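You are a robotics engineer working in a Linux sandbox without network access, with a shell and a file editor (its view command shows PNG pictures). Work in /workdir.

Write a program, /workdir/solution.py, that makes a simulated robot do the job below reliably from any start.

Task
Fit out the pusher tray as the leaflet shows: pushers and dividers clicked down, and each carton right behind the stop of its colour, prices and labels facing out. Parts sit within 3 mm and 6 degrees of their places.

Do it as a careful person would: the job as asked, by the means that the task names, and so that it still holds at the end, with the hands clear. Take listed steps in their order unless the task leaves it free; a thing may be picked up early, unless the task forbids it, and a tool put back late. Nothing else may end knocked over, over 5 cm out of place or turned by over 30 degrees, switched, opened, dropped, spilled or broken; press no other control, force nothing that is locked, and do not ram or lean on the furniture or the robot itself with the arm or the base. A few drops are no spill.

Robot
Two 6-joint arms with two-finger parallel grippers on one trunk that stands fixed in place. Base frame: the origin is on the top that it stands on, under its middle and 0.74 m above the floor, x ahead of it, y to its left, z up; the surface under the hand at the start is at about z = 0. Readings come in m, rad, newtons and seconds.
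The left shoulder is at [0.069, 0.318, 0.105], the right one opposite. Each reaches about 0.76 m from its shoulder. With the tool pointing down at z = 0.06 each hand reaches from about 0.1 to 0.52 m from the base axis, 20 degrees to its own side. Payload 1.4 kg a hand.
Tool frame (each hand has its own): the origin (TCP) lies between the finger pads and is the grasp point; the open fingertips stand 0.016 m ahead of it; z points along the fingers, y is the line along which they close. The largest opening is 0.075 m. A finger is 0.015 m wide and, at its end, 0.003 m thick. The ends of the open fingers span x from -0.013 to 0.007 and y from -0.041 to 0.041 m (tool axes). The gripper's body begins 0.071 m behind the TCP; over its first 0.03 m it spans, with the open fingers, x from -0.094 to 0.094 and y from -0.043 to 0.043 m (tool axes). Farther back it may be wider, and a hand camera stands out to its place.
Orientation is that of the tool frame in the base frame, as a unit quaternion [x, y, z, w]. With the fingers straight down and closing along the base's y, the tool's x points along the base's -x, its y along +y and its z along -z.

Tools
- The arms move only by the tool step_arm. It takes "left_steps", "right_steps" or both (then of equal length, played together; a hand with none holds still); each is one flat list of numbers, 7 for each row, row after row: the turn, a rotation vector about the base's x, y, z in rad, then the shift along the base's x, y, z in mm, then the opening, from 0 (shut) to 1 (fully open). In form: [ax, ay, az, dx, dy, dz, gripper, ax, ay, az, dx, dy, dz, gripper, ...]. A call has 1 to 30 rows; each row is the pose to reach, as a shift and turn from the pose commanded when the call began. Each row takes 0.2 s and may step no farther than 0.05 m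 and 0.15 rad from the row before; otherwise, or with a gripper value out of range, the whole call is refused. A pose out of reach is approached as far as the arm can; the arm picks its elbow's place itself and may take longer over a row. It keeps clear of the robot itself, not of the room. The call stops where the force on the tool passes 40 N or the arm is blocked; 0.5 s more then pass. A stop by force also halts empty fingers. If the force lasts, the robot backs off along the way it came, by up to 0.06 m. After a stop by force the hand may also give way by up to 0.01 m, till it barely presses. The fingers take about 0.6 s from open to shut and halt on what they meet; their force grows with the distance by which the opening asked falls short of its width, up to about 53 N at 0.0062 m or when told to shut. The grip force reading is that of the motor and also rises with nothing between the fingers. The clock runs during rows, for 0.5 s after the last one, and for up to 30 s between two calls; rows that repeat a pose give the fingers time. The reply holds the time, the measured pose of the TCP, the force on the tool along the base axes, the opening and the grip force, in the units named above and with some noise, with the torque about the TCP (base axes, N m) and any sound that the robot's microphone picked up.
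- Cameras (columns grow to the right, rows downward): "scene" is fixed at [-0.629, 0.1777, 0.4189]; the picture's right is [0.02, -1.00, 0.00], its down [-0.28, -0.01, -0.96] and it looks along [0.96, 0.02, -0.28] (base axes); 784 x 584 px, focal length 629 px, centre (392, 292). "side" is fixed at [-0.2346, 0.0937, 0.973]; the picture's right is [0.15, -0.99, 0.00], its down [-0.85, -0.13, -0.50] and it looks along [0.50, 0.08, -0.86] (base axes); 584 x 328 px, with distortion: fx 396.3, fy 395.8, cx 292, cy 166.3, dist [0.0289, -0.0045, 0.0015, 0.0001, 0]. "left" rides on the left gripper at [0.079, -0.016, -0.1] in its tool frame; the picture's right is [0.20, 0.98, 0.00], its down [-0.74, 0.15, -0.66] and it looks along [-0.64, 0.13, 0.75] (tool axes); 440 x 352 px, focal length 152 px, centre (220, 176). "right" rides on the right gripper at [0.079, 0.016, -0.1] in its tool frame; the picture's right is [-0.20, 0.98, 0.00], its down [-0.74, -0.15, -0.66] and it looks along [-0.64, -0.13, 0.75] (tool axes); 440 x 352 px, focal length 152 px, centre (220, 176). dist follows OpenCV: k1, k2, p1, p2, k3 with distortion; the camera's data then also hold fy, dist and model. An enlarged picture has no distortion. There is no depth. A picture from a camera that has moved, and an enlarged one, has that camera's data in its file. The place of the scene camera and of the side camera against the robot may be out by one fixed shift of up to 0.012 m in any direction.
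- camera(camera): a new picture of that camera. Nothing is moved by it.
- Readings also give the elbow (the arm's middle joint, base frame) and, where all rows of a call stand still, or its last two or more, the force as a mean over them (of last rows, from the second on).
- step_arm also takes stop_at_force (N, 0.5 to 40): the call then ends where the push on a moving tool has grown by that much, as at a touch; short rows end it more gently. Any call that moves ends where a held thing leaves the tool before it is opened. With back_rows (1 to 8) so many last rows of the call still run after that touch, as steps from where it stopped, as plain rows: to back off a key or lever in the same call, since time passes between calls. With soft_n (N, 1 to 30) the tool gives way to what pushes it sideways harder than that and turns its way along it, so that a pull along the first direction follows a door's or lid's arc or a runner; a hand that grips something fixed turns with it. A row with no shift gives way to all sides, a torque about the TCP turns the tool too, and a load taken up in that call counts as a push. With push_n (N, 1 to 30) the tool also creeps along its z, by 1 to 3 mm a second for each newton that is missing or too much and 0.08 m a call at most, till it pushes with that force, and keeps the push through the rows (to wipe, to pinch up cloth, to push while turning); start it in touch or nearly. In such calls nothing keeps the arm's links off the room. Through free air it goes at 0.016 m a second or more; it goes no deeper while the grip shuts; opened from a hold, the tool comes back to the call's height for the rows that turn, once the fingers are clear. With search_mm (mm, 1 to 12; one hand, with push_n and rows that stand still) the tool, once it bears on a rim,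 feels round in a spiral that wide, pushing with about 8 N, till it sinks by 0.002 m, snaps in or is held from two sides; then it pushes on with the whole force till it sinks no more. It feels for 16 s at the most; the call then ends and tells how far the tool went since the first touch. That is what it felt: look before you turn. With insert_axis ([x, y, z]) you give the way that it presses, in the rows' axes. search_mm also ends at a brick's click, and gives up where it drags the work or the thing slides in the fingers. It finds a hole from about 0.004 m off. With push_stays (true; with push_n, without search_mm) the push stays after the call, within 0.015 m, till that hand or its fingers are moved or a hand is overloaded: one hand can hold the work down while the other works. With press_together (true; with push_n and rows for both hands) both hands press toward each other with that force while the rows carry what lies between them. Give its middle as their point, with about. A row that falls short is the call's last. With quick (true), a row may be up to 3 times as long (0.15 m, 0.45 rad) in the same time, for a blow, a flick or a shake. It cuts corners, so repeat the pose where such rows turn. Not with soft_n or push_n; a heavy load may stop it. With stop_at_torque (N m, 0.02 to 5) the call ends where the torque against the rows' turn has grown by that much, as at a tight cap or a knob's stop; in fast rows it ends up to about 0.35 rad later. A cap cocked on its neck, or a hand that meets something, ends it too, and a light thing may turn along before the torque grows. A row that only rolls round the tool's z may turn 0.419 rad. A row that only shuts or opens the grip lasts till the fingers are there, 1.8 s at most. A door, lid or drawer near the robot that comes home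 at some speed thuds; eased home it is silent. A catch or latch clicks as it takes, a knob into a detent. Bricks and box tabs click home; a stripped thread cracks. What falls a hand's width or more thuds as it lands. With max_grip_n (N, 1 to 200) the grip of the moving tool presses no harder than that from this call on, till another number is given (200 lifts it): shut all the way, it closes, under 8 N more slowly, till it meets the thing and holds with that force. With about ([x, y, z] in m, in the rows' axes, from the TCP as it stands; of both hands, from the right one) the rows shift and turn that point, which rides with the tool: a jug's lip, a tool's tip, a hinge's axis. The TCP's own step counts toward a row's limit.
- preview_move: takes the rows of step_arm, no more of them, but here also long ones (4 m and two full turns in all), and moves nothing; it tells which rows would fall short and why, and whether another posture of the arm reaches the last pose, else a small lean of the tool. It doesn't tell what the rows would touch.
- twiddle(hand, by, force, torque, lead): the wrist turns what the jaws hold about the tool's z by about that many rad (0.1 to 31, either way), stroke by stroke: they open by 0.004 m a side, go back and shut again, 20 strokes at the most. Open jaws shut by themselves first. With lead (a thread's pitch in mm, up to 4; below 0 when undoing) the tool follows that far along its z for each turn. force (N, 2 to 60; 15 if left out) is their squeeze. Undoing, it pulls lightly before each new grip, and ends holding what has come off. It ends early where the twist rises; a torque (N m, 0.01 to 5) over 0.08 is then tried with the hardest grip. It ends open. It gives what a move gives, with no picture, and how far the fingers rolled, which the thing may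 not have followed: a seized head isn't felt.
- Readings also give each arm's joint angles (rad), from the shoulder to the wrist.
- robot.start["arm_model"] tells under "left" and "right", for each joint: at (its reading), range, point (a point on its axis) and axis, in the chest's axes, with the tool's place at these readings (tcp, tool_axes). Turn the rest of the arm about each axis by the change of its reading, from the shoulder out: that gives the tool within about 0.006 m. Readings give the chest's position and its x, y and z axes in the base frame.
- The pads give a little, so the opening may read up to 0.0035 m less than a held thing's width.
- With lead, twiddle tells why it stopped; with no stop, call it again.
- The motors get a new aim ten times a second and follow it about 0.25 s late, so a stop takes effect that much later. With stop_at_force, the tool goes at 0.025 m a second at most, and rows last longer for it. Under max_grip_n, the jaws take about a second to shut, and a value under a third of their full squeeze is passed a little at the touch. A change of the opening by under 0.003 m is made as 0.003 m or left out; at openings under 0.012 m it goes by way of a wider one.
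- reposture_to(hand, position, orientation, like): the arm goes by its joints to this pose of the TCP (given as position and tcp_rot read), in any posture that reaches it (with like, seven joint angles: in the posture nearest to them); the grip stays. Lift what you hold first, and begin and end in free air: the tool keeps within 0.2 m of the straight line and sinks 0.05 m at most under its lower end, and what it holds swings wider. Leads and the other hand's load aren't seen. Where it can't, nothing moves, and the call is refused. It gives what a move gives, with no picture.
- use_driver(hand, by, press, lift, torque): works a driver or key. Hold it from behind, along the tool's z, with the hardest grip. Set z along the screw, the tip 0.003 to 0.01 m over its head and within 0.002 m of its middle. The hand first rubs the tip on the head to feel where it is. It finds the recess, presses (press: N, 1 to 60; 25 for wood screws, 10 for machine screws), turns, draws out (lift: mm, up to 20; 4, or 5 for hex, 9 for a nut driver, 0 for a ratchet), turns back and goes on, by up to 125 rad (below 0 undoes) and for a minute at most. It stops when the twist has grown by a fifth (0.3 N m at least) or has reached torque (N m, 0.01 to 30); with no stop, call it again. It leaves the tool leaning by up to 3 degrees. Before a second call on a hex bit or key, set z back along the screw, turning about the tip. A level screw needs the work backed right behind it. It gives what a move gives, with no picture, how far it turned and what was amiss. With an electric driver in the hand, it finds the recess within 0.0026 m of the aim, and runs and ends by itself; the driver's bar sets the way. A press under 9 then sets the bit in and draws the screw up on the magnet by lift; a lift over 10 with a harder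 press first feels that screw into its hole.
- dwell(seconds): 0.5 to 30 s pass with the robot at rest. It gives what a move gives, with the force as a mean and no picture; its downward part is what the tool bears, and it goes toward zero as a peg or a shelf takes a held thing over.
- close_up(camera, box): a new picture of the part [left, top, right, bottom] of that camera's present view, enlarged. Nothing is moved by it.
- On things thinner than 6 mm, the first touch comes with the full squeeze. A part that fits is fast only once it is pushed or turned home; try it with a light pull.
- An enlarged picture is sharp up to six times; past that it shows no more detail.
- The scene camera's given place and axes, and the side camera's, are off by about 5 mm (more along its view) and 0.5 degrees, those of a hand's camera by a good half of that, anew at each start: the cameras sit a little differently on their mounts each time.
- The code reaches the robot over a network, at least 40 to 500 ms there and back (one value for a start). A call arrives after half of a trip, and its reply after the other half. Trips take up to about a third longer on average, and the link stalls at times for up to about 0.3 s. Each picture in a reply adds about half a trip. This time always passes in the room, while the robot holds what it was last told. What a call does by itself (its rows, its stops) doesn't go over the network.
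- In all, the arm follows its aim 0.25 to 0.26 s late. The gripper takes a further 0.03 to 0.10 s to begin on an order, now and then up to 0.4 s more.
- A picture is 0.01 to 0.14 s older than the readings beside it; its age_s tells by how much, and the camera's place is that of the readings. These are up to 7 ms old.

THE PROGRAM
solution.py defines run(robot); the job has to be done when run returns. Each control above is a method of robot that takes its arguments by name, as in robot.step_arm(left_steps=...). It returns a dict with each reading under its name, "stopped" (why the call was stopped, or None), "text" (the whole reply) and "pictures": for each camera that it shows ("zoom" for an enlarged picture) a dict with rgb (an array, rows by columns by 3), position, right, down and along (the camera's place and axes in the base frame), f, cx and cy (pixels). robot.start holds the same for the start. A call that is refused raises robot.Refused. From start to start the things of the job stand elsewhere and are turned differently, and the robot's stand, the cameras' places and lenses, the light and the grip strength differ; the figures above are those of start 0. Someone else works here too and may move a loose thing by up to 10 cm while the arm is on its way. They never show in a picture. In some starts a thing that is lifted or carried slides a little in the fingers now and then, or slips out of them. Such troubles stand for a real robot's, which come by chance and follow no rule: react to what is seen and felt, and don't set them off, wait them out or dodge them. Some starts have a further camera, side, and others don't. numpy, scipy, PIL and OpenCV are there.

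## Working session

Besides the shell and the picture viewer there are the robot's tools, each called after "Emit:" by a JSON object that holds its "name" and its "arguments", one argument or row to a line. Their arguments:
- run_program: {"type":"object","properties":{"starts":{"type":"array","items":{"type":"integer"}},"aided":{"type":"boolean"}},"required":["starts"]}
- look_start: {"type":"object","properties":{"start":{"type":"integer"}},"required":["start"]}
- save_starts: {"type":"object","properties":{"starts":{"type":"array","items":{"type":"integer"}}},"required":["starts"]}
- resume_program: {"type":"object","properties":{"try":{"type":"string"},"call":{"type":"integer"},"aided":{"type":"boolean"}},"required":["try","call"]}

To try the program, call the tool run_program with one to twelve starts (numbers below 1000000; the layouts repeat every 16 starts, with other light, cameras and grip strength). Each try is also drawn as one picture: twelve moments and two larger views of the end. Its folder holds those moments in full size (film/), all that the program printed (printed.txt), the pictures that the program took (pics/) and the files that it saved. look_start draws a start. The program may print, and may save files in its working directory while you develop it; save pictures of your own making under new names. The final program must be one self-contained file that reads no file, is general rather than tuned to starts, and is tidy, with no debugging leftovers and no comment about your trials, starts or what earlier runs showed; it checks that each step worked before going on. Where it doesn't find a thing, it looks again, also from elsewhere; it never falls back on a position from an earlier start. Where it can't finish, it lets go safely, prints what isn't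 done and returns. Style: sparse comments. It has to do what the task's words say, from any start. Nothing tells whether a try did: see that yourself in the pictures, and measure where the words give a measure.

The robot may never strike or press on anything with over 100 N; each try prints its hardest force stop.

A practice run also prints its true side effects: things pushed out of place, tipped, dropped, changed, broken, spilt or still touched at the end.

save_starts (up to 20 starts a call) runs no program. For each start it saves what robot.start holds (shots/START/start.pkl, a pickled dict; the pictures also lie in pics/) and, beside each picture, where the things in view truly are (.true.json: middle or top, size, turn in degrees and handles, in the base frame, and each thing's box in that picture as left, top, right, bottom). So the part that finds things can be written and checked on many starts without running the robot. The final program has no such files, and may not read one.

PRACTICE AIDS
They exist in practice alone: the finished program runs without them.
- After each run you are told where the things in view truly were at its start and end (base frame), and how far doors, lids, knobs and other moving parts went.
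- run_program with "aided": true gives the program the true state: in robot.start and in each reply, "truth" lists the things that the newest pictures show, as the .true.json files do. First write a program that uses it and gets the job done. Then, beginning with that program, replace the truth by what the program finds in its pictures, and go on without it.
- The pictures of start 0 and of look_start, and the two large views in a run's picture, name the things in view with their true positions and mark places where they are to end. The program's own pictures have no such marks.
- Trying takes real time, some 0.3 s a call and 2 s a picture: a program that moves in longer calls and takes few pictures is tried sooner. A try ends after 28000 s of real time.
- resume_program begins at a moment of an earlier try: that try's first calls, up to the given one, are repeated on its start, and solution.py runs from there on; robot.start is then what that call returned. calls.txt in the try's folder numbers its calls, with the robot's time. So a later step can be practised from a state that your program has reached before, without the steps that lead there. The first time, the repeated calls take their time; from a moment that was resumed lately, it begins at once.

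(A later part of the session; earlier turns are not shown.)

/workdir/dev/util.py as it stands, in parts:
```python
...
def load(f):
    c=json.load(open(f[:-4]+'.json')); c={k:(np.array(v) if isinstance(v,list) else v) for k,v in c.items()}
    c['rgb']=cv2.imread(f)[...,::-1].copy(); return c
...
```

```bash
cd /workdir; ls; ls src dev runs; wc -l src/* dev/*.py; cat src/00_head.py src/10_solids.py
```

```text
dev
pics
runs
shots
solution.py
src
start0
v
dev:
C7.pkl
base0.py
cal7.pkl
cal7b.pkl
dims.py
kin0.py
plot.py
pshapes.py
rect.py
t1.py
t2.py
t3.py
t4.py
t5.py
t6.py
t7.py
t8.py
tile.py
util.py
vis0.py

runs:
002_start1
003_start13
003_start7
004_start15
005_start7
006_start0
007_start0

src:
00_head.py
10_solids.py
30_fit.py
   88 src/00_head.py
   58 src/10_solids.py
  180 src/30_fit.py
   34 dev/base0.py
   26 dev/dims.py
   55 dev/kin0.py
   10 dev/plot.py
   23 dev/pshapes.py
   19 dev/rect.py
   16 dev/t1.py
   21 dev/t2.py
   22 dev/t3.py
   19 dev/t4.py
   31 dev/t5.py
    9 dev/t6.py
   19 dev/t7.py
   18 dev/t8.py
   12 dev/tile.py
   42 dev/util.py
  146 dev/vis0.py
  848 total
"""Fits out the pusher tray: pushers, dividers, lane stops, then cartons."""
import itertools

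import cv2
import numpy as np
from scipy.spatial import ConvexHull
from scipy.spatial.transform import Rotation

PI = np.pi
MM = 0.001
DEG = PI / 180
UP = np.array([0.0, 0.0, 1.0])


class Trouble(Exception):
    """A step did not work out; the caller may look again and retry."""


# ---------------------------------------------------------------- frames

def rotm(w):
    return cv2.Rodrigues(np.asarray(w, float))[0]


def rotv(R):
    return Rotation.from_matrix(R).as_rotvec()


def frame(p=(0, 0, 0), R=None):
    T = np.eye(4)
    T[:3, 3] = p
    if R is not None:
        T[:3, :3] = R
    return T


def shift(x=0.0, y=0.0, z=0.0):
    return frame((x, y, z))


def turn(x=0.0, y=0.0, z=0.0):
    return frame(R=rotm((x, y, z)))


def flat(x, y, yaw, z=0.0):
    return frame((x, y, z), rotm((0, 0, yaw)))


def inv(T):
    return frame(-T[:3, :3].T @ T[:3, 3], T[:3, :3].T)


def place(T, P):
    return np.asarray(P) @ T[:3, :3].T + T[:3, 3]


def nudge(d):
    return frame(d[:3], rotm(d[3:]))


def offset(A, B):
    """Shift and turn that lead from A to B, in A's axes."""
    D = inv(A) @ B
    return np.r_[D[:3, 3], rotv(D[:3, :3])]


def apart(A, B):
    d = offset(A, B)
    return np.linalg.norm(d[:3]), np.linalg.norm(d[3:])


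def blend(A, B, t):
    w = rotv(B[:3, :3] @ A[:3, :3].T)
    return frame(A[:3, 3] + t * (B[:3, 3] - A[:3, 3]), rotm(t * w) @ A[:3, :3])


def yaw_of(T):
    return np.arctan2(-T[0, 1], T[1, 1])


def wrap(a, period=2 * PI):
    return (a + period / 2) % period - period / 2


def unit(v):
    return v / (np.linalg.norm(v, axis=-1, keepdims=True) + 1e-12)


# ---------------------------------------------------------------- shapes

class Solid:
    """A convex piece (corners in mm) with rounded edges and a colour."""

    def __init__(self, corners, bevel, rgb):
        self.corners = np.array(corners, float) * MM
        self.bevel, self.rgb = bevel * MM, rgb
        planes = ConvexHull(self.corners).equations
        self.planes = planes[np.unique(np.round(planes * (1, 1, 1, 100), 3) + 0.0, axis=0, return_index=True)[1]]

    def edges(self):
        """Rows of: both ends (on the rounding's axis), both faces' normals, radius."""
        on = np.abs(self.corners @ self.planes[:, :3].T + self.planes[:, 3]) < 1e-6
        for i, j in itertools.combinations(range(len(self.planes)), 2):
            ends = self.corners[on[:, i] & on[:, j]]
            if len(ends) < 2 or np.linalg.norm(ends[0] - ends[-1]) < 1.5 * MM:
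                continue
            m, n = self.planes[i, :3], self.planes[j, :3]
            sink = self.bevel * (m + n) / (1 + m @ n)
            trim = self.bevel * unit(ends[-1] - ends[0])
            if m @ n < 0.7:
                yield np.r_[ends[0] - sink + trim, ends[-1] - sink - trim, m, n, self.bevel]


def box(x0, x1, y0, y1, z0, z1, bevel=0.0, rgb=(60, 58, 55)):
    return Solid(list(itertools.product((x0, x1), (y0, y1), (z0, z1))), bevel, rgb)


class Shape:
    def __init__(self, solids):
        self.solids = solids
        most = max(len(s.planes) for s in solids)
        self.planes = np.array([np.resize(s.planes, (most, 4)) for s in solids], np.float32)
        self.rgb = np.array([s.rgb for s in solids], float)
        self.edges = np.array([e for s in solids for e in s.edges()])
        self.corners = np.vstack([s.corners for s in solids])
        self.middle = (self.corners.min(0) + self.corners.max(0)) / 2
        self.radius = np.linalg.norm(self.corners - self.middle, axis=1).max()

    def distance(self, P):
        """How far points are from the shape (a lower bound outside, negative inside)."""
        d = np.asarray(P, np.float32) @ self.planes[..., :3].transpose(1, 2, 0) + self.planes[..., 3].T[:, None]
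        return d.max(0).min(1)

    def skin(self, step):
        """Points all over the surface."""
        points = []
        for s in self.solids:
            for tri in s.corners[ConvexHull(s.corners).simplices]:
                n = int(np.ceil(np.linalg.norm(tri - tri[[1, 2, 0]], axis=1).max() / step * 1.5))
                w = np.array([(i, j, n - i - j) for i in range(n + 1) for j in range(n + 1 - i)]) / n
                points.append(w @ tri)
        P = np.vstack([self.corners] + points)
        P = P[self.distance(P) > -0.3 * MM]
        return P[np.unique(np.round(P / step), axis=0, return_index=True)[1]]
```

```bash
cd /workdir; cat src/30_fit.py; cat dev/pshapes.py dev/util.py
```

```text
# ---------------------------------------------------------------- fitting shapes to pictures

class Picture:
    """One picture, balanced so that the table has its usual colour."""

    def __init__(self, data, table=None):
        self.f, self.centre = data['f'], np.array([data['cx'], data['cy']])
        raw = cv2.GaussianBlur(data['rgb'].astype(np.float32), (0, 0), 0.7)
        self.table = table_colour(raw) if table is None else table
        self.rgb = (raw * (np.array(TABLE) / self.table)).astype(np.float32)
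        self.size = np.array(raw.shape[1::-1])

    def pixel(self, X):
        return self.centre + self.f * X[..., :2] / np.maximum(X[..., 2:], 0.005)

    def ray(self, uv):
        return unit(np.concatenate([(uv - self.centre) / self.f, np.ones(uv.shape[:-1] + (1,))], -1))

    def shows(self, X, border=3):
        uv = self.pixel(X)
        return (X[..., 2] > 0.02) & (uv > border).all(-1) & (uv < self.size - border).all(-1)

    def sample(self, uv):
        q = (np.atleast_3d(uv) if uv.ndim == 3 else uv[:, None]).astype(np.float32) - 0.5
        out = cv2.remap(self.rgb, q[..., 0], q[..., 1], cv2.INTER_LINEAR, borderMode=cv2.BORDER_REPLICATE)
        return out if uv.ndim == 3 else out[:, 0]


def table_colour(rgb):
    c = cv2.blur(rgb, (5, 5))[::3, ::3].reshape(-1, 3) + 1
    warm, red = np.log(c[:, 1] / c[:, 2]), np.log(c[:, 0] / c[:, 1])
    likely = (warm > 0.12) & (warm < 0.7) & (red > -0.08) & (red < 0.33) & (c[:, 1] > 70) & (c[:, 0] < 250)
    if likely.sum() < 50:
        return np.array(TABLE, float)
    c, warm = c[likely], warm[likely]
    keep = (c[:, 1] >= np.percentile(c[:, 1], 45))
    keep &= warm >= np.percentile(warm[keep], 40)
    return np.median(c[keep], axis=0)


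def cast(scene, eye, rays):
    """Distance to the first thing along each ray, and the colour to be expected there."""
    depth = np.where(rays[:, 2] < -1e-3, -eye[2] / np.minimum(rays[:, 2], -1e-3), 9.0)
    rgb = np.tile(np.array(TABLE, float), (len(rays), 1))
    for T, shape in scene:
        to = place(T, shape.middle) - eye
        along = rays @ to
        idx = np.flatnonzero((to @ to - along ** 2 < shape.radius ** 2) & (along > -shape.radius))
        if not len(idx):
            continue
        normals = shape.planes[..., :3].transpose(1, 2, 0)
        height = (place(inv(T), eye) @ normals + shape.planes[..., 3].T).astype(np.float32)[:, None]
        slope = (rays[idx] @ T[:3, :3]).astype(np.float32) @ normals
        t = -height / np.where(slope == 0, np.float32(1e-9), slope)
        entry = np.where(slope < 0, t, -9)
        near, far = entry.max(0), np.where(slope < 0, 9, t).min(0)
        near[(near > far) | (near < 0)] = 99
        k, i = near.argmin(1), np.arange(len(idx))
        hit = near[i, k] < depth[idx]
        k, i = k[hit], i[hit]
        upness = shape.planes[k, entry[:, i, k].argmax(0), :3] @ T[2, :3]
        depth[idx[i]] = near[i, k]
        rgb[idx[i]] = shape.rgb[k] * (0.65 + 0.35 * upness[:, None].clip(-0.3, 1))
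    return depth, rgb


def outline(shape, eye, step):
    """Points on the edges that face the eye, about step rad apart, and the edges' directions."""
    e = shape.edges
    n = np.round(np.linalg.norm(unit(e[:, :3] - eye) - unit(e[:, 3:6] - eye), axis=1) / step).clip(1, 80).astype(int)
    k = np.repeat(np.arange(len(e)), n)
    t = (np.arange(len(k)) - np.repeat(np.cumsum(n) - n, n) + 0.5) / n[k]
    return (k, t) + edge_points(e[k], t, eye)


def edge_points(e, t, eye):
    P = e[:, :3] + t[:, None] * (e[:, 3:6] - e[:, :3])
    view = unit(eye - P)
    a, b = (view * e[:, 6:9]).sum(1), (view * e[:, 9:12]).sum(1)
    crease = (a > 0) & (b > 0)
    wa, wb = np.where(crease, 1, np.abs(b)), np.where(crease, 1, np.abs(a))
    P = P + e[:, 12:] * unit(wa[:, None] * e[:, 6:9] + wb[:, None] * e[:, 9:12])
    return P, unit(e[:, 3:6] - e[:, :3]), (a > 0) | (b > 0), crease


class Edges:
    """The visible edge points of a shape in one picture, and where the picture has them."""

    def __init__(self, pic, C, T, shape, others, step=7):
        self.pic, self.C = pic, C
        M = inv(C) @ T
        k, t, P, D, facing, crease = outline(shape, inv(M)[:3, 3], step / pic.f)
        keep = facing & pic.shows(place(M, P))
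        k, t, P, D, crease = k[keep], t[keep], P[keep], D[keep], crease[keep]
        X, D = place(M, P), D @ M[:3, :3].T
        uv = pic.pixel(X)
        normal = unit(pic.pixel(X + 1e-4 * D) - uv)[:, ::-1] * (1, -1)
        scale = np.abs(((pic.pixel(X + 1e-4 * unit(np.cross(X, D))) - uv) * normal).sum(1)) / 1e-4
        aside = normal * np.maximum(1.2, 1.0 * MM * scale)[:, None]
        rays = pic.ray(np.vstack([uv - aside, uv + aside, uv])) @ C[:3, :3].T
        depth, rgb = cast([(T, shape)] + others, C[:3, 3], rays)
        depth, rgb = depth.reshape(3, -1), np.log(rgb + 10).reshape(3, -1, 3)
        contrast = rgb[1] - rgb[0]
        far = np.linalg.norm(X, axis=1)
        keep = (depth[2] > far - 3 * MM) & (depth.min(0) > far - 20 * MM) & (np.linalg.norm(contrast, axis=1) > 0.1)
        self.k, self.t, self.P, self.normal, self.scale = k[keep], t[keep], P[keep], normal[keep], scale[keep]
        self.contrast, self.trust = contrast[keep], np.where(crease[keep], 0.4, 1.0)

    def search(self, T, reach):
        """Looks across each edge for the step in colour that it should make."""
        uv = self.pic.pixel(place(inv(self.C) @ T, self.P))
        width = np.maximum(1.0, reach * self.scale)
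        half = int(min(2.5 * width.max(), 60)) + 3
        s = np.arange(-half, half + 1.0)
        line = uv[:, None] + s[:, None] * self.normal[:, None]
        along = (self.normal[:, ::-1] * (1, -1))[:, None]
        colour = sum(self.pic.sample(line + o * along) for o in (-2, 0, 2)) / 3 + 10
        change = colour[:, 2:] - colour[:, :-2]
        level = cv2.blur(colour, (7, 1))[:, 1:-1]
        light = self.contrast.mean(1)[:, None]
        step = np.where(np.abs(light) > 0.3, change.mean(2) * np.sign(light), np.abs(change.mean(2)))
        hue = self.contrast - light
        hue = unit(hue) * (np.linalg.norm(hue, axis=1) > 0.08)[:, None]
        step = step + 1.5 * level.mean(2) * ((np.log(colour[:, 2:] / colour[:, :-2])) * hue[:, None]).sum(2)
        strength, s = step / level.mean(2), s[1:-1]
        peak = np.zeros(step.shape, bool)
        peak[:, 1:-1] = (step[:, 1:-1] >= step[:, :-2]) & (step[:, 1:-1] > step[:, 2:])
        merit = peak * strength.clip(0, 0.35) * np.exp(-0.5 * (s / width[:, None]) ** 2)
        i, j = np.arange(len(uv)), merit.argmax(1).clip(1, len(s) - 2)
        a, b, c = step[i, j - 1], step[i, j], step[i, j + 1]
        self.miss = s[j] + (0.5 * (a - c) / np.minimum(a - 2 * b + c, -1e-9)).clip(-0.5, 0.5)
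        self.found = uv + self.miss[:, None] * self.normal
        self.clear = ((strength[i, j] - 0.04) / 0.12).clip(0, 1) * peak[i, j]

    def equations(self, T, reach):
        M = inv(self.C) @ T
        X, n = place(M, self.P), self.normal
        r = ((self.found - self.pic.pixel(X)) * n).sum(1)
        G = np.c_[n, -(n * X[:, :2]).sum(1) / X[:, 2]] * (self.pic.f / X[:, 2:]) @ M[:3, :3]
        J = np.c_[G, np.cross(self.P, G)]
        sd = np.maximum(np.hypot(0.4, 0.15 * MM * self.scale), 0.4 * reach * self.scale)
        w = self.trust * self.clear / sd ** 2 / (1 + (r / sd) ** 2)
        return (J * w[:, None]).T @ J, J.T @ (w * r)

    def agreement(self):
        tolerance = np.hypot(0.8, 0.35 * MM * self.scale)
        return (self.trust * self.clear * np.exp(-0.5 * (self.miss / tolerance) ** 2)).sum(), self.trust.sum()


class Fit:
    """A shape's pose fitted to views [(picture, camera pose, other things in the way)]."""

    def __init__(self, views, shape, T, prior, reaches, step=7):
        mean, info = prior
        self.info, self.edges = np.zeros((6, 6)), []
        built = None
        for reach in np.array(reaches) * MM:
            if built is None or np.abs(place(T, shape.corners) - place(built, shape.corners)).max() > 1.5 * MM:
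                built = T
                self.edges = [e for e in (Edges(pic, C, T, shape, others, step) for pic, C, others in views) if len(e.P)]
            if not self.edges:
                break
            for e in self.edges:
                e.search(T, reach)
            for _ in range(2):
                self.info, g = map(sum, zip(*(e.equations(T, reach) for e in self.edges)))
                T = T @ nudge(np.linalg.solve(0.2 * self.info + info, 0.2 * g + info @ offset(T, mean)))
        for e in self.edges:
            e.search(T, 0.7 * MM)
        self.T = T
        self.hits, self.seen = np.sum([(0, 0)] + [e.agreement() for e in self.edges], axis=0)
        self.score = self.hits / (self.seen + 5)


def belief(T, across, up, tilt, spin):
    """A prior about T with spreads in the base's axes: sideways, upward, tilting and turning."""
    R = np.kron(np.eye(2), T[:3, :3])
    return T, R.T @ np.diag(1 / np.array([across, across, up, tilt, tilt, spin]) ** 2) @ R


TABLE=(205,185,135)
RAIL,BLACK,GREY,DARK,STRIPE,PALE,WOOD,YELLOW=(175,175,168),(50,48,45),(140,142,137),(95,96,92),(88,82,68),(215,208,185),(175,115,55),(225,195,40)
TP=dict(zb=12.5, zt=22, zw=26, zs=26, yi=80.3, yo=88.3, ysi=88.3, ys=93.1, yw=98, yf=100, yr=92, xo=104.5, xb=106, nd=3.9, np_=13, sep=7, r=1, rb=2, z0=0.5, rw=1, gap=8.3)
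def tray_shape(p):
    w=np.array([44,52,60])+p['gap']; DIV_X=np.r_[0,np.cumsum(w)]-w.sum()/2; LANE_X=(DIV_X[1:]+DIV_X[:-1])/2
    cuts = sorted([(x, p['nd']) for x in DIV_X] + [(x, p['np_']) for x in LANE_X])
    xs = [-p['xo']] + [x + s * w / 2 for x, w in cuts for s in (-1, 1)] + [p['xo']]
    b = [box(-p['xb'], p['xb'], -p['yf'], p['yr'], p['z0'], p['zb'], p['rb'], BLACK), box(-p['xo'], p['xo'], -p['yw'], -p['ys'], p['zb'], p['zw'], p['rw'], RAIL)]
    for x0, x1 in zip(xs[::2], xs[1::2]):
        b += [box(x0, x1, p['yi'], p['yo'], p['zb'], p['zt'], p['r'], RAIL), box(x0, x1, -p['yo'], -p['yi'], p['zb'], p['zt'], p['r'], RAIL)]
    for i, x in enumerate(DIV_X):
        b.append(box(-p['xo'] if i == 0 else x - p['sep'] / 2, p['xo'] if i == 3 else x + p['sep'] / 2, -p['ys'], -p['ysi'], p['zb'], p['zs'], p['rw'], RAIL))
    return Shape(b)
PP=dict(bx=14,by=79,bz=10,r=1.2,tx=6,ty=87,tz=9,hx=12,hy0=53,hy1=77,hz=34,hr=4,px=18,py0=36,py1=40,pz0=10.5,pz1=62,kx=8,ky=50,kz=30,sx=4,sy=76,z0=0)
def pusher_shape(p):
    return Shape([box(-p['bx'],p['bx'],-p['by'],p['by'],p['z0'],p['bz'],p['r'],GREY),box(-p['tx'],p['tx'],-p['ty'],-p['by'],p['z0'],p['tz'],p['r'],GREY),box(-p['tx'],p['tx'],p['by'],p['ty'],p['z0'],p['tz'],p['r'],GREY),
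      box(-p['hx'],p['hx'],p['hy0'],p['hy1'],p['bz'],p['hz'],p['hr'],GREY),box(-p['px'],p['px'],p['py0'],p['py1'],p['pz0'],p['pz1'],1.2,DARK),box(-p['kx'],p['kx'],p['py1'],p['ky'],p['pz0'],p['kz'],1.2,DARK),
      box(-p['sx'],p['sx'],-p['sy'],p['py0'],p['bz']-.1,p['bz']+.1,0,STRIPE)])
DP=dict(t=1.5,y=87,h=52,c=12,fx=7,fy=79,fz=4,r=.5,fr=1,z0=0)
def divider_shape(p):
    arc=[(p['y']-p['c']+p['c']*np.cos(a),p['h']-p['c']+p['c']*np.sin(a)) for a in np.linspace(0,PI/2,4)]
    prof=[(s*y,z) for y,z in arc+[(p['y'],p['z0'])] for s in(-1,1)]
    return Shape([Solid([(x,y,z) for x in(-p['t'],p['t']) for y,z in prof],p['r'],PALE),box(-p['fx'],p['fx'],-p['fy'],p['fy'],p['z0'],p['fz'],p['fr'],RAIL)])
import json,pickle,glob,time,sys
np.set_printoptions(linewidth=200,suppress=True,precision=2)
def load(f):
    c=json.load(open(f[:-4]+'.json')); c={k:(np.array(v) if isinstance(v,list) else v) for k,v in c.items()}
    c['rgb']=cv2.imread(f)[...,::-1].copy(); return c
def cam_T(c):
    R = np.array([c['right'], c['down'], c['along']], float).T
    return frame(c['position'], Rotation.from_matrix(R).as_matrix())
def draw(pic,edges=(),k=1,T=None):
    im = cv2.resize(pic.rgb.clip(0,255).astype('u1'), None, fx=k, fy=k, interpolation=cv2.INTER_CUBIC)
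    for e in edges:
        if e.pic is not pic: continue
        for u, d, w, s in zip(e.found-e.miss[:,None]*e.normal, e.miss, e.clear, e.scale):
            cv2.circle(im, tuple(np.round((u * k - .5) * 8).astype(int)), 8, (0, 255, 0) if abs(d) < np.hypot(.8,.00035*s) and w > 0 else (255, 0, 0), -1, cv2.LINE_AA, 3)
    return im
def sheet(ims,out,cols=2):
    h=max(i.shape[0] for i in ims); w=max(i.shape[1] for i in ims); S=np.zeros((h*((len(ims)+cols-1)//cols),w*cols,3),'u1')
    for n,i in enumerate(ims): S[n//cols*h:n//cols*h+i.shape[0],n%cols*w:n%cols*w+i.shape[1]]=i
    cv2.imwrite(out,S[...,::-1])
def fit_dims(items, make, P, free, reaches):
    # items: dict(views=[(pic,C,others)], T, prior)
    P=dict(P); nf=len(free)
    for reach in np.array(reaches)*MM:
        sh=make(P); shs=[make({**P,n:P[n]+.02}) for n in free]
        N=nf+6*len(items); H=np.zeros((N,N)); H[:nf,:nf]=np.eye(nf)*1; g=np.zeros(N); rr=[]
        for ii,it in enumerate(items):
            idx=np.r_[:nf,nf+6*ii:nf+6*ii+6]; T=it['T']; H[np.ix_(idx[nf:],idx[nf:])]+=5*it['prior'][1]; g[idx[nf:]]+=5*it['prior'][1]@offset(T,it['prior'][0])
            it['edges']=[e for e in (Edges(pic,C,T,sh,o) for pic,C,o in it['views']) if len(e.P)]
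            for e in it['edges']:
                e.search(T,reach); M=inv(e.C)@T; eye=inv(M)[:3,3]; X=place(M,e.P); n=e.normal; r=e.miss
                G=np.c_[n,-(n*X[:,:2]).sum(1)/X[:,2]]*(e.pic.f/X[:,2:])@M[:3,:3]
                Jp=np.array([((edge_points(s.edges[e.k],e.t,eye)[0]-e.P)*G).sum(1)/.02 if s.edges.shape==sh.edges.shape else 0*r for s in shs]).T
                Jp[np.abs(Jp)>e.scale[:,None]*MM*5]=0
                J=np.c_[Jp,G,np.cross(e.P,G)]
                sd=np.maximum(np.hypot(.4,.00015*e.scale),.4*reach*e.scale); w=e.trust*e.clear/sd**2/(1+(r/sd)**2)
                H[np.ix_(idx,idx)]+=(J*w[:,None]).T@J; g[idx]+=J.T@(w*r); rr+=list((r/e.scale/MM)[e.clear>.2])
        d=np.linalg.solve(H,g)*1.3
        for i,n in enumerate(free): P[n]+=d[i]
        for ii,it in enumerate(items): it['T']=it['T']@nudge(d[nf+6*ii:nf+6*ii+6])
    sd=np.sqrt(np.diag(np.linalg.inv(H)))
    print('med',np.median(np.abs(rr)).round(3),' '.join(f'{n}={P[n]:.2f}({sd[i]:.2f})' for i,n in enumerate(free)))
    return P
```

```bash
cd /workdir; cat dev/kin0.py dev/base0.py
```

```text
SH_R,SH_Z,L1,L2,L3,BEND=0.02,0.1052,0.264,0.2522,0.074,0.2403
TCPO=np.array([0.044,0,0.1663])
QLO=np.array([-2.5,-1.53,0.035,-1.535,0.035,-2.05]);QHI=np.array([2.5,2.05,3.05,1.535,3.106,2.05])
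def Rz(a): c,s=np.cos(a),np.sin(a); return np.array([[c,-s,0],[s,c,0],[0,0,1.]])
def Ry(a): c,s=np.cos(a),np.sin(a); return np.array([[c,0,s],[0,1,0],[-s,0,c]])
def Rx(a): c,s=np.cos(a),np.sin(a); return np.array([[1,0,0],[0,c,-s],[0,s,c]])
def fk(side,q):
    # q: heading, shoulder, elbow, pitch, side tilt, roll (right arm's signs)
    b=np.array([.06,.3 if side=='left' else -.3,0])
    a1,a2,a3=q[1],q[1]+q[2]-BEND,q[1]+q[2]+q[3]
    w=np.array([SH_R+L1*np.sin(a1)+L2*np.sin(a2)+L3*np.sin(a3),0,SH_Z+L1*np.cos(a1)+L2*np.cos(a2)+L3*np.cos(a3)])
    R=Rz(q[0])@Ry(a3)@Rx(q[4]-np.pi/2)@Rz(q[5])
    return b+Rz(q[0])@w+R@TCPO,R
def ik(side,p,R):
    b=np.array([.06,.3 if side=='left' else -.3,0])
    w=p-R@TCPO-b; h=np.arctan2(w[1],w[0]); M=Rz(-h)@R
    a3=np.arctan2(M[0,2],M[2,2])%(2*np.pi); t=-np.arcsin(M[1,2]); roll=np.arctan2(M[1,0],M[1,1])
    r=np.hypot(w[0],w[1])-SH_R-L3*np.sin(a3); z=w[2]-SH_Z-L3*np.cos(a3)
    c=(r*r+z*z-L1*L1-L2*L2)/(2*L1*L2)
    if abs(c)>1: return None
    e=np.arccos(c); a1=np.arctan2(r,z)-np.arctan2(L2*np.sin(e),L1+L2*c)
    q=np.array([h,a1,e+BEND,a3-a1-e-BEND,t+np.pi/2,roll])
    return q if np.all(q>QLO) and np.all(q<QHI) else None
def q6(side,j):
    j=np.array(j)[[0,1,3,4,5,6]].copy()
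    if side=='left': j[0]*=-1; j[4]=np.pi-j[4]; j[5]*=-1
    return j
def camof(side,p,R):
    sg=-1 if side=='left' else 1
    al=np.array([-.643,-.133*sg,.754]); ri=np.array([-.203*sg,.979,0]); dn=np.cross(al,ri)
    return dict(position=p+R@[.079,.016*sg,-.101],along=R@al,right=R@ri,down=R@dn,f=152.2,cx=220,cy=176)
class A(H):
    def __init__(s,robot,side):
        H.__init__(s,robot,side); s.cp,s.cR=s.p.copy(),s.R.copy()
    def rep(s,p,R,**k):
        o=H.rep(s,p,R,**k); s.cp,s.cR=np.array(p,float),R; return o
    def rows(s,poses,**k):
        for i in range(0,len(poses),30):
            ch=poses[i:i+30]; rows=[]
            for p,R in ch: rows+=list(Rot.from_matrix(R@s.cR.T).as_rotvec())+list(1000*(p-s.cp))+[s.g]
            o=s.r.step_arm(**{s.side+'_steps':[float(x) for x in rows]},**k); s.cp,s.cR=ch[-1]; s.upd(o,('cmd',s.cp,s.cR,k))
            if o['stopped']: print('STOP',o['stopped']); break
        return o
    def jpath(s,q):
        q0=ik(s.side,s.cp,s.cR)
        if q0 is None: q0=q6(s.side,s.q)
        n=2
        while True:
            P=[fk(s.side,q0+(q-q0)*i/n) for i in range(n+1)]
            if all(np.linalg.norm(a[0]-b[0])<.04 and Rot.from_matrix(a[1]@b[1].T).magnitude()<.13 for a,b in zip(P,P[1:])): return P[1:]
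            n+=1
    def line(s,p,R=None,step=.03,hold=0,**k):
        R=s.cR if R is None else R; p=np.array(p,float); w=Rot.from_matrix(R@s.cR.T).as_rotvec()
        n=int(max(1,np.ceil(np.linalg.norm(p-s.cp)/step),np.ceil(np.linalg.norm(w)/.12)))
        return s.rows([(s.cp+(p-s.cp)*i/n,Rot.from_rotvec(w*i/n).as_matrix()@s.cR) for i in list(range(1,n+1))+[n]*hold],**k)
import numpy as np, pickle, time, os
from scipy.spatial.transform import Rotation as Rot
LOG=[]
def down(yaw):
    # yaw: heading of the tool's -x (the way the camera looks)
    c,s=np.cos(yaw),np.sin(yaw)
    return np.array([[-c,-s,0],[-s,c,0],[0,0,-1.]]).T
class H:
    def __init__(s,robot,side):
        s.r,s.side=robot,side; s.upd(robot.start); s.g=1.0
    def upd(s,o,tag=''):
        s.o=o; s.p=np.array(o[s.side+'_position']); s.R=Rot.from_quat(o[s.side+'_tcp_rot']).as_matrix(); s.q=np.array(o[s.side+'_joint angles'])
        LOG.append((tag,s.side,{k:v for k,v in o.items() if k not in('pictures',)}))
    def rel(s,d,w=(0,0,0),n=None,hold=0,step=0.03,**k):
        d=np.array(d,float); w=np.array(w,float)
        n=n or int(max(1,np.ceil(np.linalg.norm(d)/step),np.ceil(np.linalg.norm(w)/0.12)))
        rows=[]
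        for i in list(range(1,n+1))+[n]*hold: rows+=list(w*i/n)+list(1000*d*i/n)+[s.g]
        o=s.r.step_arm(**{s.side+'_steps':[float(x) for x in rows]},**k); s.upd(o,('rel',d,w,k)); return o
    def go(s,p,R,it=1,**k):
        for _ in range(it):
            o=s.rel(np.array(p)-s.p,Rot.from_matrix(R@s.R.T).as_rotvec(),**k)
        return o
    def rep(s,p,R,**k):
        o=s.r.reposture_to(hand=s.side,position=[float(x) for x in p],orientation=[float(x) for x in Rot.from_matrix(R).as_quat()],**k); s.upd(o,('rep',p,R)); return o
def proj(c,p):
    d=np.array(p)-c['position']; z=d@c['along']
    return c['cx']+c['f']*(d@c['right'])/z, c['cy']+c['f']*(d@c['down'])/z
def zoom(robot,cam,u,v,k,W=440,Hh=352):
    w,h=W/k,Hh/k
    l=int(np.clip(u-w/2,0,W-w)); t=int(np.clip(v-h/2,0,Hh-h))
    return robot.close_up(camera=cam,box=[l,t,int(l+w),int(t+h)])['pictures']['zoom']
def save():
    pickle.dump(LOG,open('log.pkl','wb'))
```

View /workdir/start0/pics/000_side.png

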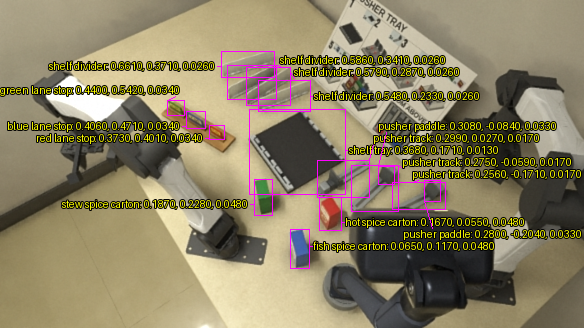

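View /workdir/runs/003_start13/pics/002_zoom.png

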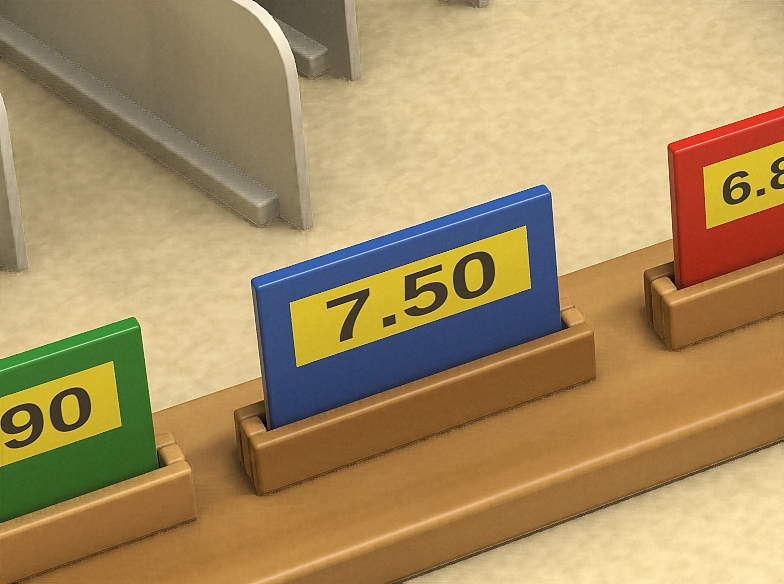

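```bash
cd /workdir; cat dev/t5.py dev/t8.py; ls shots/0 shots/0/pics; python3 -c "
import json
t=json.load(open('shots/0/pics/000_side.true.json'))
print(type(t)); print(json.dumps(t)[:1800])"
```

```text
exec(open('src/00_head.py').read()+open('dev/base0.py').read()+open('dev/kin0.py').read())
from scipy.optimize import least_squares
np.set_printoptions(linewidth=200,suppress=True,precision=2)
O=pickle.load(open('dev/cal7b.pkl','rb'))
def grav(q):
    a1,a2,a3=q[1],q[1]+q[2]-BEND,q[1]+q[2]+q[3]
    t3=.12*np.sin(a3); t2=t3+.3*np.sin(a2); t1=t2+.5*np.sin(a1)
    return np.array([t1,t2,t3,.1*np.sin(q[4]-PI/2)])
def mA(x,o):
    q=o['q']+x[:6]; return frame(*fk(o['side'],q))@inv(frame(*fk(o['side'],o['q'])))@o['Tr']
def mA2(x,o):
    q=o['q']+x[:6]; q[1:5]+=x[6:10]*grav(o['q']); return frame(*fk(o['side'],q))@inv(frame(*fk(o['side'],o['q'])))@o['Tr']
def mA3(x,o):
    q=o['q']+x[:6]; q[1:5]+=x[6:10]*grav(o['q']); q+=x[10:16]*np.sign(o['q']-o['qc']); return frame(*fk(o['side'],q))@inv(frame(*fk(o['side'],o['q'])))@o['Tr']
def mB(x,o):
    T=o['Tr']; return frame(T[:3,3]+x[:3],rotm(x[3:6])@T[:3,:3])
def mB2(x,o):
    T=mA2(x[6:],o); return frame(T[:3,3]+x[:3],rotm(x[3:6])@T[:3,:3])
def mC(x,o):
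    return nudge(x[:6])@mA3(x[6:],o)
for side in('left','right'):
  Os=[o for o in O if o['side']==side and o['score']>.33]
  for name,m,n in(('joint',mA,6),('joint+g',mA2,10),('joint+g+play',mA3,16),('tcprot',mB,6),('both',mB2,16),('base+joint',mC,22)):
    def res(x,full=True):
        r=[]
        for o in Os:
            C=flat(.342,.104,0)@flat(x[6],x[7],x[8])@flat(-.342,-.104,0)@m(x[9:],o)@inv(o['Tr'])@o['C0']@nudge(x[:6])
            r.append(offset(C,o['C'])/([.001]*3+[.2*DEG]*3))
        return np.r_[np.ravel(r),x[:9]/([.003]*3+[.3*DEG]*3+[.0005,.0005,.3*DEG]),x[9:]/.2] if full else np.array(r)
    s=least_squares(res,np.zeros(9+n),loss='soft_l1'); r=res(s.x,False)
    print(side,len(Os),name,'rms mm',np.sqrt((r[:,:3]**2).mean()).round(2),'deg',(.2*np.sqrt((r[:,3:]**2).mean())).round(2),'\n     mount',s.x[:3]*1e3,s.x[3:6]/DEG,'x',s.x[9:]/DEG)
for f in('src/00_head.py','src/10_solids.py','dev/pshapes.py','src/30_fit.py','dev/util.py'): exec(open(f).read())
def item(files,sh,x,y,a,others=()):
    cs=[load(f) for f in files]; C=cam_T(cs[0]); views=[(Picture(c),C,list(others)) for c in cs]; T0=flat(x,y,a*DEG)
    pr=belief(T0,.02,.01,.007,.01); best=None
    for dx,dy in itertools.product(np.arange(-.024,.025,.006),repeat=2):
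        T=frame(C[:3,0]*dx+C[:3,1]*dy)@T0; F=Fit(views,sh,T,pr,[3,2,1.5,1],12)
        if best is None or F.score>best.score: best=F
    print(round(best.score,2),offset(T0,best.T)*1e3)
    return dict(views=views,T=best.T,prior=pr)
z=lambda r,i:[f'runs/{r}/pics/{j:03d}_zoom.png' for j in i]
sh=pusher_shape(PP)
items=[item(z('004_start15',[9]),sh,.342,-.094,-151),item(z('003_start7',[5,6]),sh,.36,-.262,-50),item(z('003_start13',[4]),sh,.338,.139,-84),item(z('003_start7',[4,5,6]),sh,.427,-.143,-80)]
P=fit_dims(items,pusher_shape,PP,[k for k in PP if k not in('bx','ty','z0')],[3,3,2,2,2,1.5,1.5,1,1,1,.7,.7,.5,.5,.5])
ims=[draw(it['views'][j][0],it['edges']) for it,j in zip(items[:3],(0,1,0))]
sh=divider_shape(DP)
items=[item(z('003_start13',[7,8,2]),sh,.367,.452,-97),item(z('003_start7',[7,1]),sh,.363,.258,-89),item(z('003_start13',[10]),sh,.355,.615,-76)]
P=fit_dims(items,divider_shape,DP,[k for k in DP if k not in('y','z0','r','fr')],[2,2,1.5,1.5,1,1,1,.7,.7,.5,.5,.5])
sheet(ims+[draw(items[0]['views'][0][0],items[0]['edges'])],'v/e.png')
shots/0:
pics
start.pkl

shots/0/pics:
000_left.json
000_left.png
000_left.true.json
000_right.json
000_right.png
000_right.true.json
000_scene.json
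000_scene.png
000_scene.true.json
000_side.json
000_side.png
000_side.true.json
<class 'dict'>
{"time_s": 0.0, "things": [{"name": "shelf tray", "centre": [0.368, 0.171, 0.013], "size": [0.212, 0.192, 0.026], "yaw": -138.0, "tilt": 0, "foot_top_z": [0.0, 0.026], "box": [249, 109, 345, 194]}, {"name": "red lane stop", "centre": [0.373, 0.401, 0.034], "size": [0.044, 0.004, 0.044], "yaw": -116.0, "tilt": 0, "foot_top_z": [0.012, 0.056], "box": [209, 125, 224, 139]}, {"name": "hot spice carton", "centre": [0.167, 0.055, 0.048], "size": [0.044, 0.03, 0.096], "yaw": -142.0, "tilt": 0, "foot_top_z": [0.0, 0.096], "box": [319, 197, 341, 230]}, {"name": "green lane stop", "centre": [0.44, 0.542, 0.034], "size": [0.052, 0.004, 0.044], "yaw": -116.0, "tilt": 0, "foot_top_z": [0.012, 0.056], "box": [167, 100, 184, 115]}, {"name": "stew spice carton", "centre": [0.187, 0.228, 0.048], "size": [0.052, 0.03, 0.096], "yaw": -158.0, "tilt": 0, "foot_top_z": [0.0, 0.096], "box": [254, 179, 272, 215]}, {"name": "blue lane stop", "centre": [0.406, 0.471, 0.034], "size": [0.06, 0.004, 0.044], "yaw": -116.0, "tilt": 0, "foot_top_z": [0.012, 0.056], "box": [186, 111, 205, 128]}, {"name": "fish spice carton", "centre": [0.065, 0.117, 0.048], "size": [0.06, 0.03, 0.096], "yaw": -157.0, "tilt": 0, "foot_top_z": [0.0, 0.096], "box": [290, 229, 309, 268]}, {"name": "pusher track", "centre": [0.256, -0.171, 0.017], "size": [0.028, 0.174, 0.034], "yaw": -144.0, "tilt": 0, "foot_top_z": [0.0, 0.034], "box": [392, 182, 445, 209]}, {"name": "pusher track", "centre": [0.275, -0.059, 0.017], "size": [0.028, 0.174, 0.034], "yaw": -128.0, "tilt": 0, "foot_top_z": [0.0, 0.034], "box": [351, 165, 398, 211]}, {"name": "pusher track", "centre": [0.299, 0.027, 0.017], "size": [0.028, 0.174, 0.034], "yaw": 43.0,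 "tilt": 0, "foot_top_z": [0.0, 0.034], "box": [317, 160, 369, 197]}, {"name": "shelf divider",
```

```bash
cd /workdir; ls runs/005_start7/pics | grep png | tr '\n' ' ' | cut -c1-900; python3 - <<'E'
import cv2,numpy as np,glob
f=sorted(glob.glob('runs/005_start7/pics/*_left.png'))
a=cv2.imread(f[3]);b=cv2.imread('shots/3/pics/000_right.png')
cv2.imwrite('v/a.png',np.hstack([cv2.resize(x,None,fx=2,fy=2,interpolation=cv2.INTER_CUBIC) for x in (a,b)]))
import json
for s in range(16):
    T={}
    for g in glob.glob(f'shots/{s}/pics/*.true.json'):
        for t in json.load(open(g))['things']: T[t['name']]=t
    print(s,T['shelf tray']['foot_top_z'],sorted(set(T))if s==0 else '')
E
```

```text
000_left.png 000_right.png 000_scene.png 000_side.png 003_left.png 004_zoom.png 007_left.png 008_zoom.png 010_left.png 011_zoom.png 014_left.png 015_zoom.png 017_left.png 018_zoom.png 020_left.png 021_zoom.png 024_left.png 025_zoom.png 029_left.png 030_zoom.png 033_left.png 034_zoom.png 036_left.png 037_zoom.png 040_left.png 041_zoom.png 043_left.png 044_zoom.png 047_left.png 048_zoom.png 050_left.png 051_zoom.png 053_left.png 054_zoom.png 057_left.png 058_zoom.png 060_left.png 061_zoom.png 063_left.png 064_zoom.png 067_left.png 068_zoom.png 070_left.png 071_zoom.png 073_left.png 074_zoom.png 077_left.png 078_zoom.png 080_left.png 081_zoom.png 084_left.png 085_zoom.png 087_left.png 088_zoom.png 091_left.png 092_zoom.png 097_right.png 098_zoom.png 101_right.png 102_zoom.png 104_right.png 105_zoom.png 107_right.png 108_zoom.png 111_right.png 112_zoom.png 114_right.png 115_zoom.png 118_righ
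0 [0.0, 0.026] ['blue lane stop', 'fish spice carton', 'green lane stop', 'hot spice carton', 'pusher paddle', 'pusher track', 'red lane stop', 'shelf divider', 'shelf tray', 'stew spice carton']
1 [0.0, 0.026] 
2 [0.0, 0.026] 
3 [0.0, 0.026] 
4 [0.0, 0.026] 
5 [0.0, 0.026] 
6 [0.0, 0.026] 
7 [0.0, 0.026] 
8 [0.0, 0.026] 
9 [0.0, 0.026] 
10 [0.0, 0.026] 
11 [0.0, 0.026] 
12 [0.0, 0.026] 
13 [0.0, 0.026] 
14 [0.0, 0.026] 
15 [0.0, 0.026] 
```

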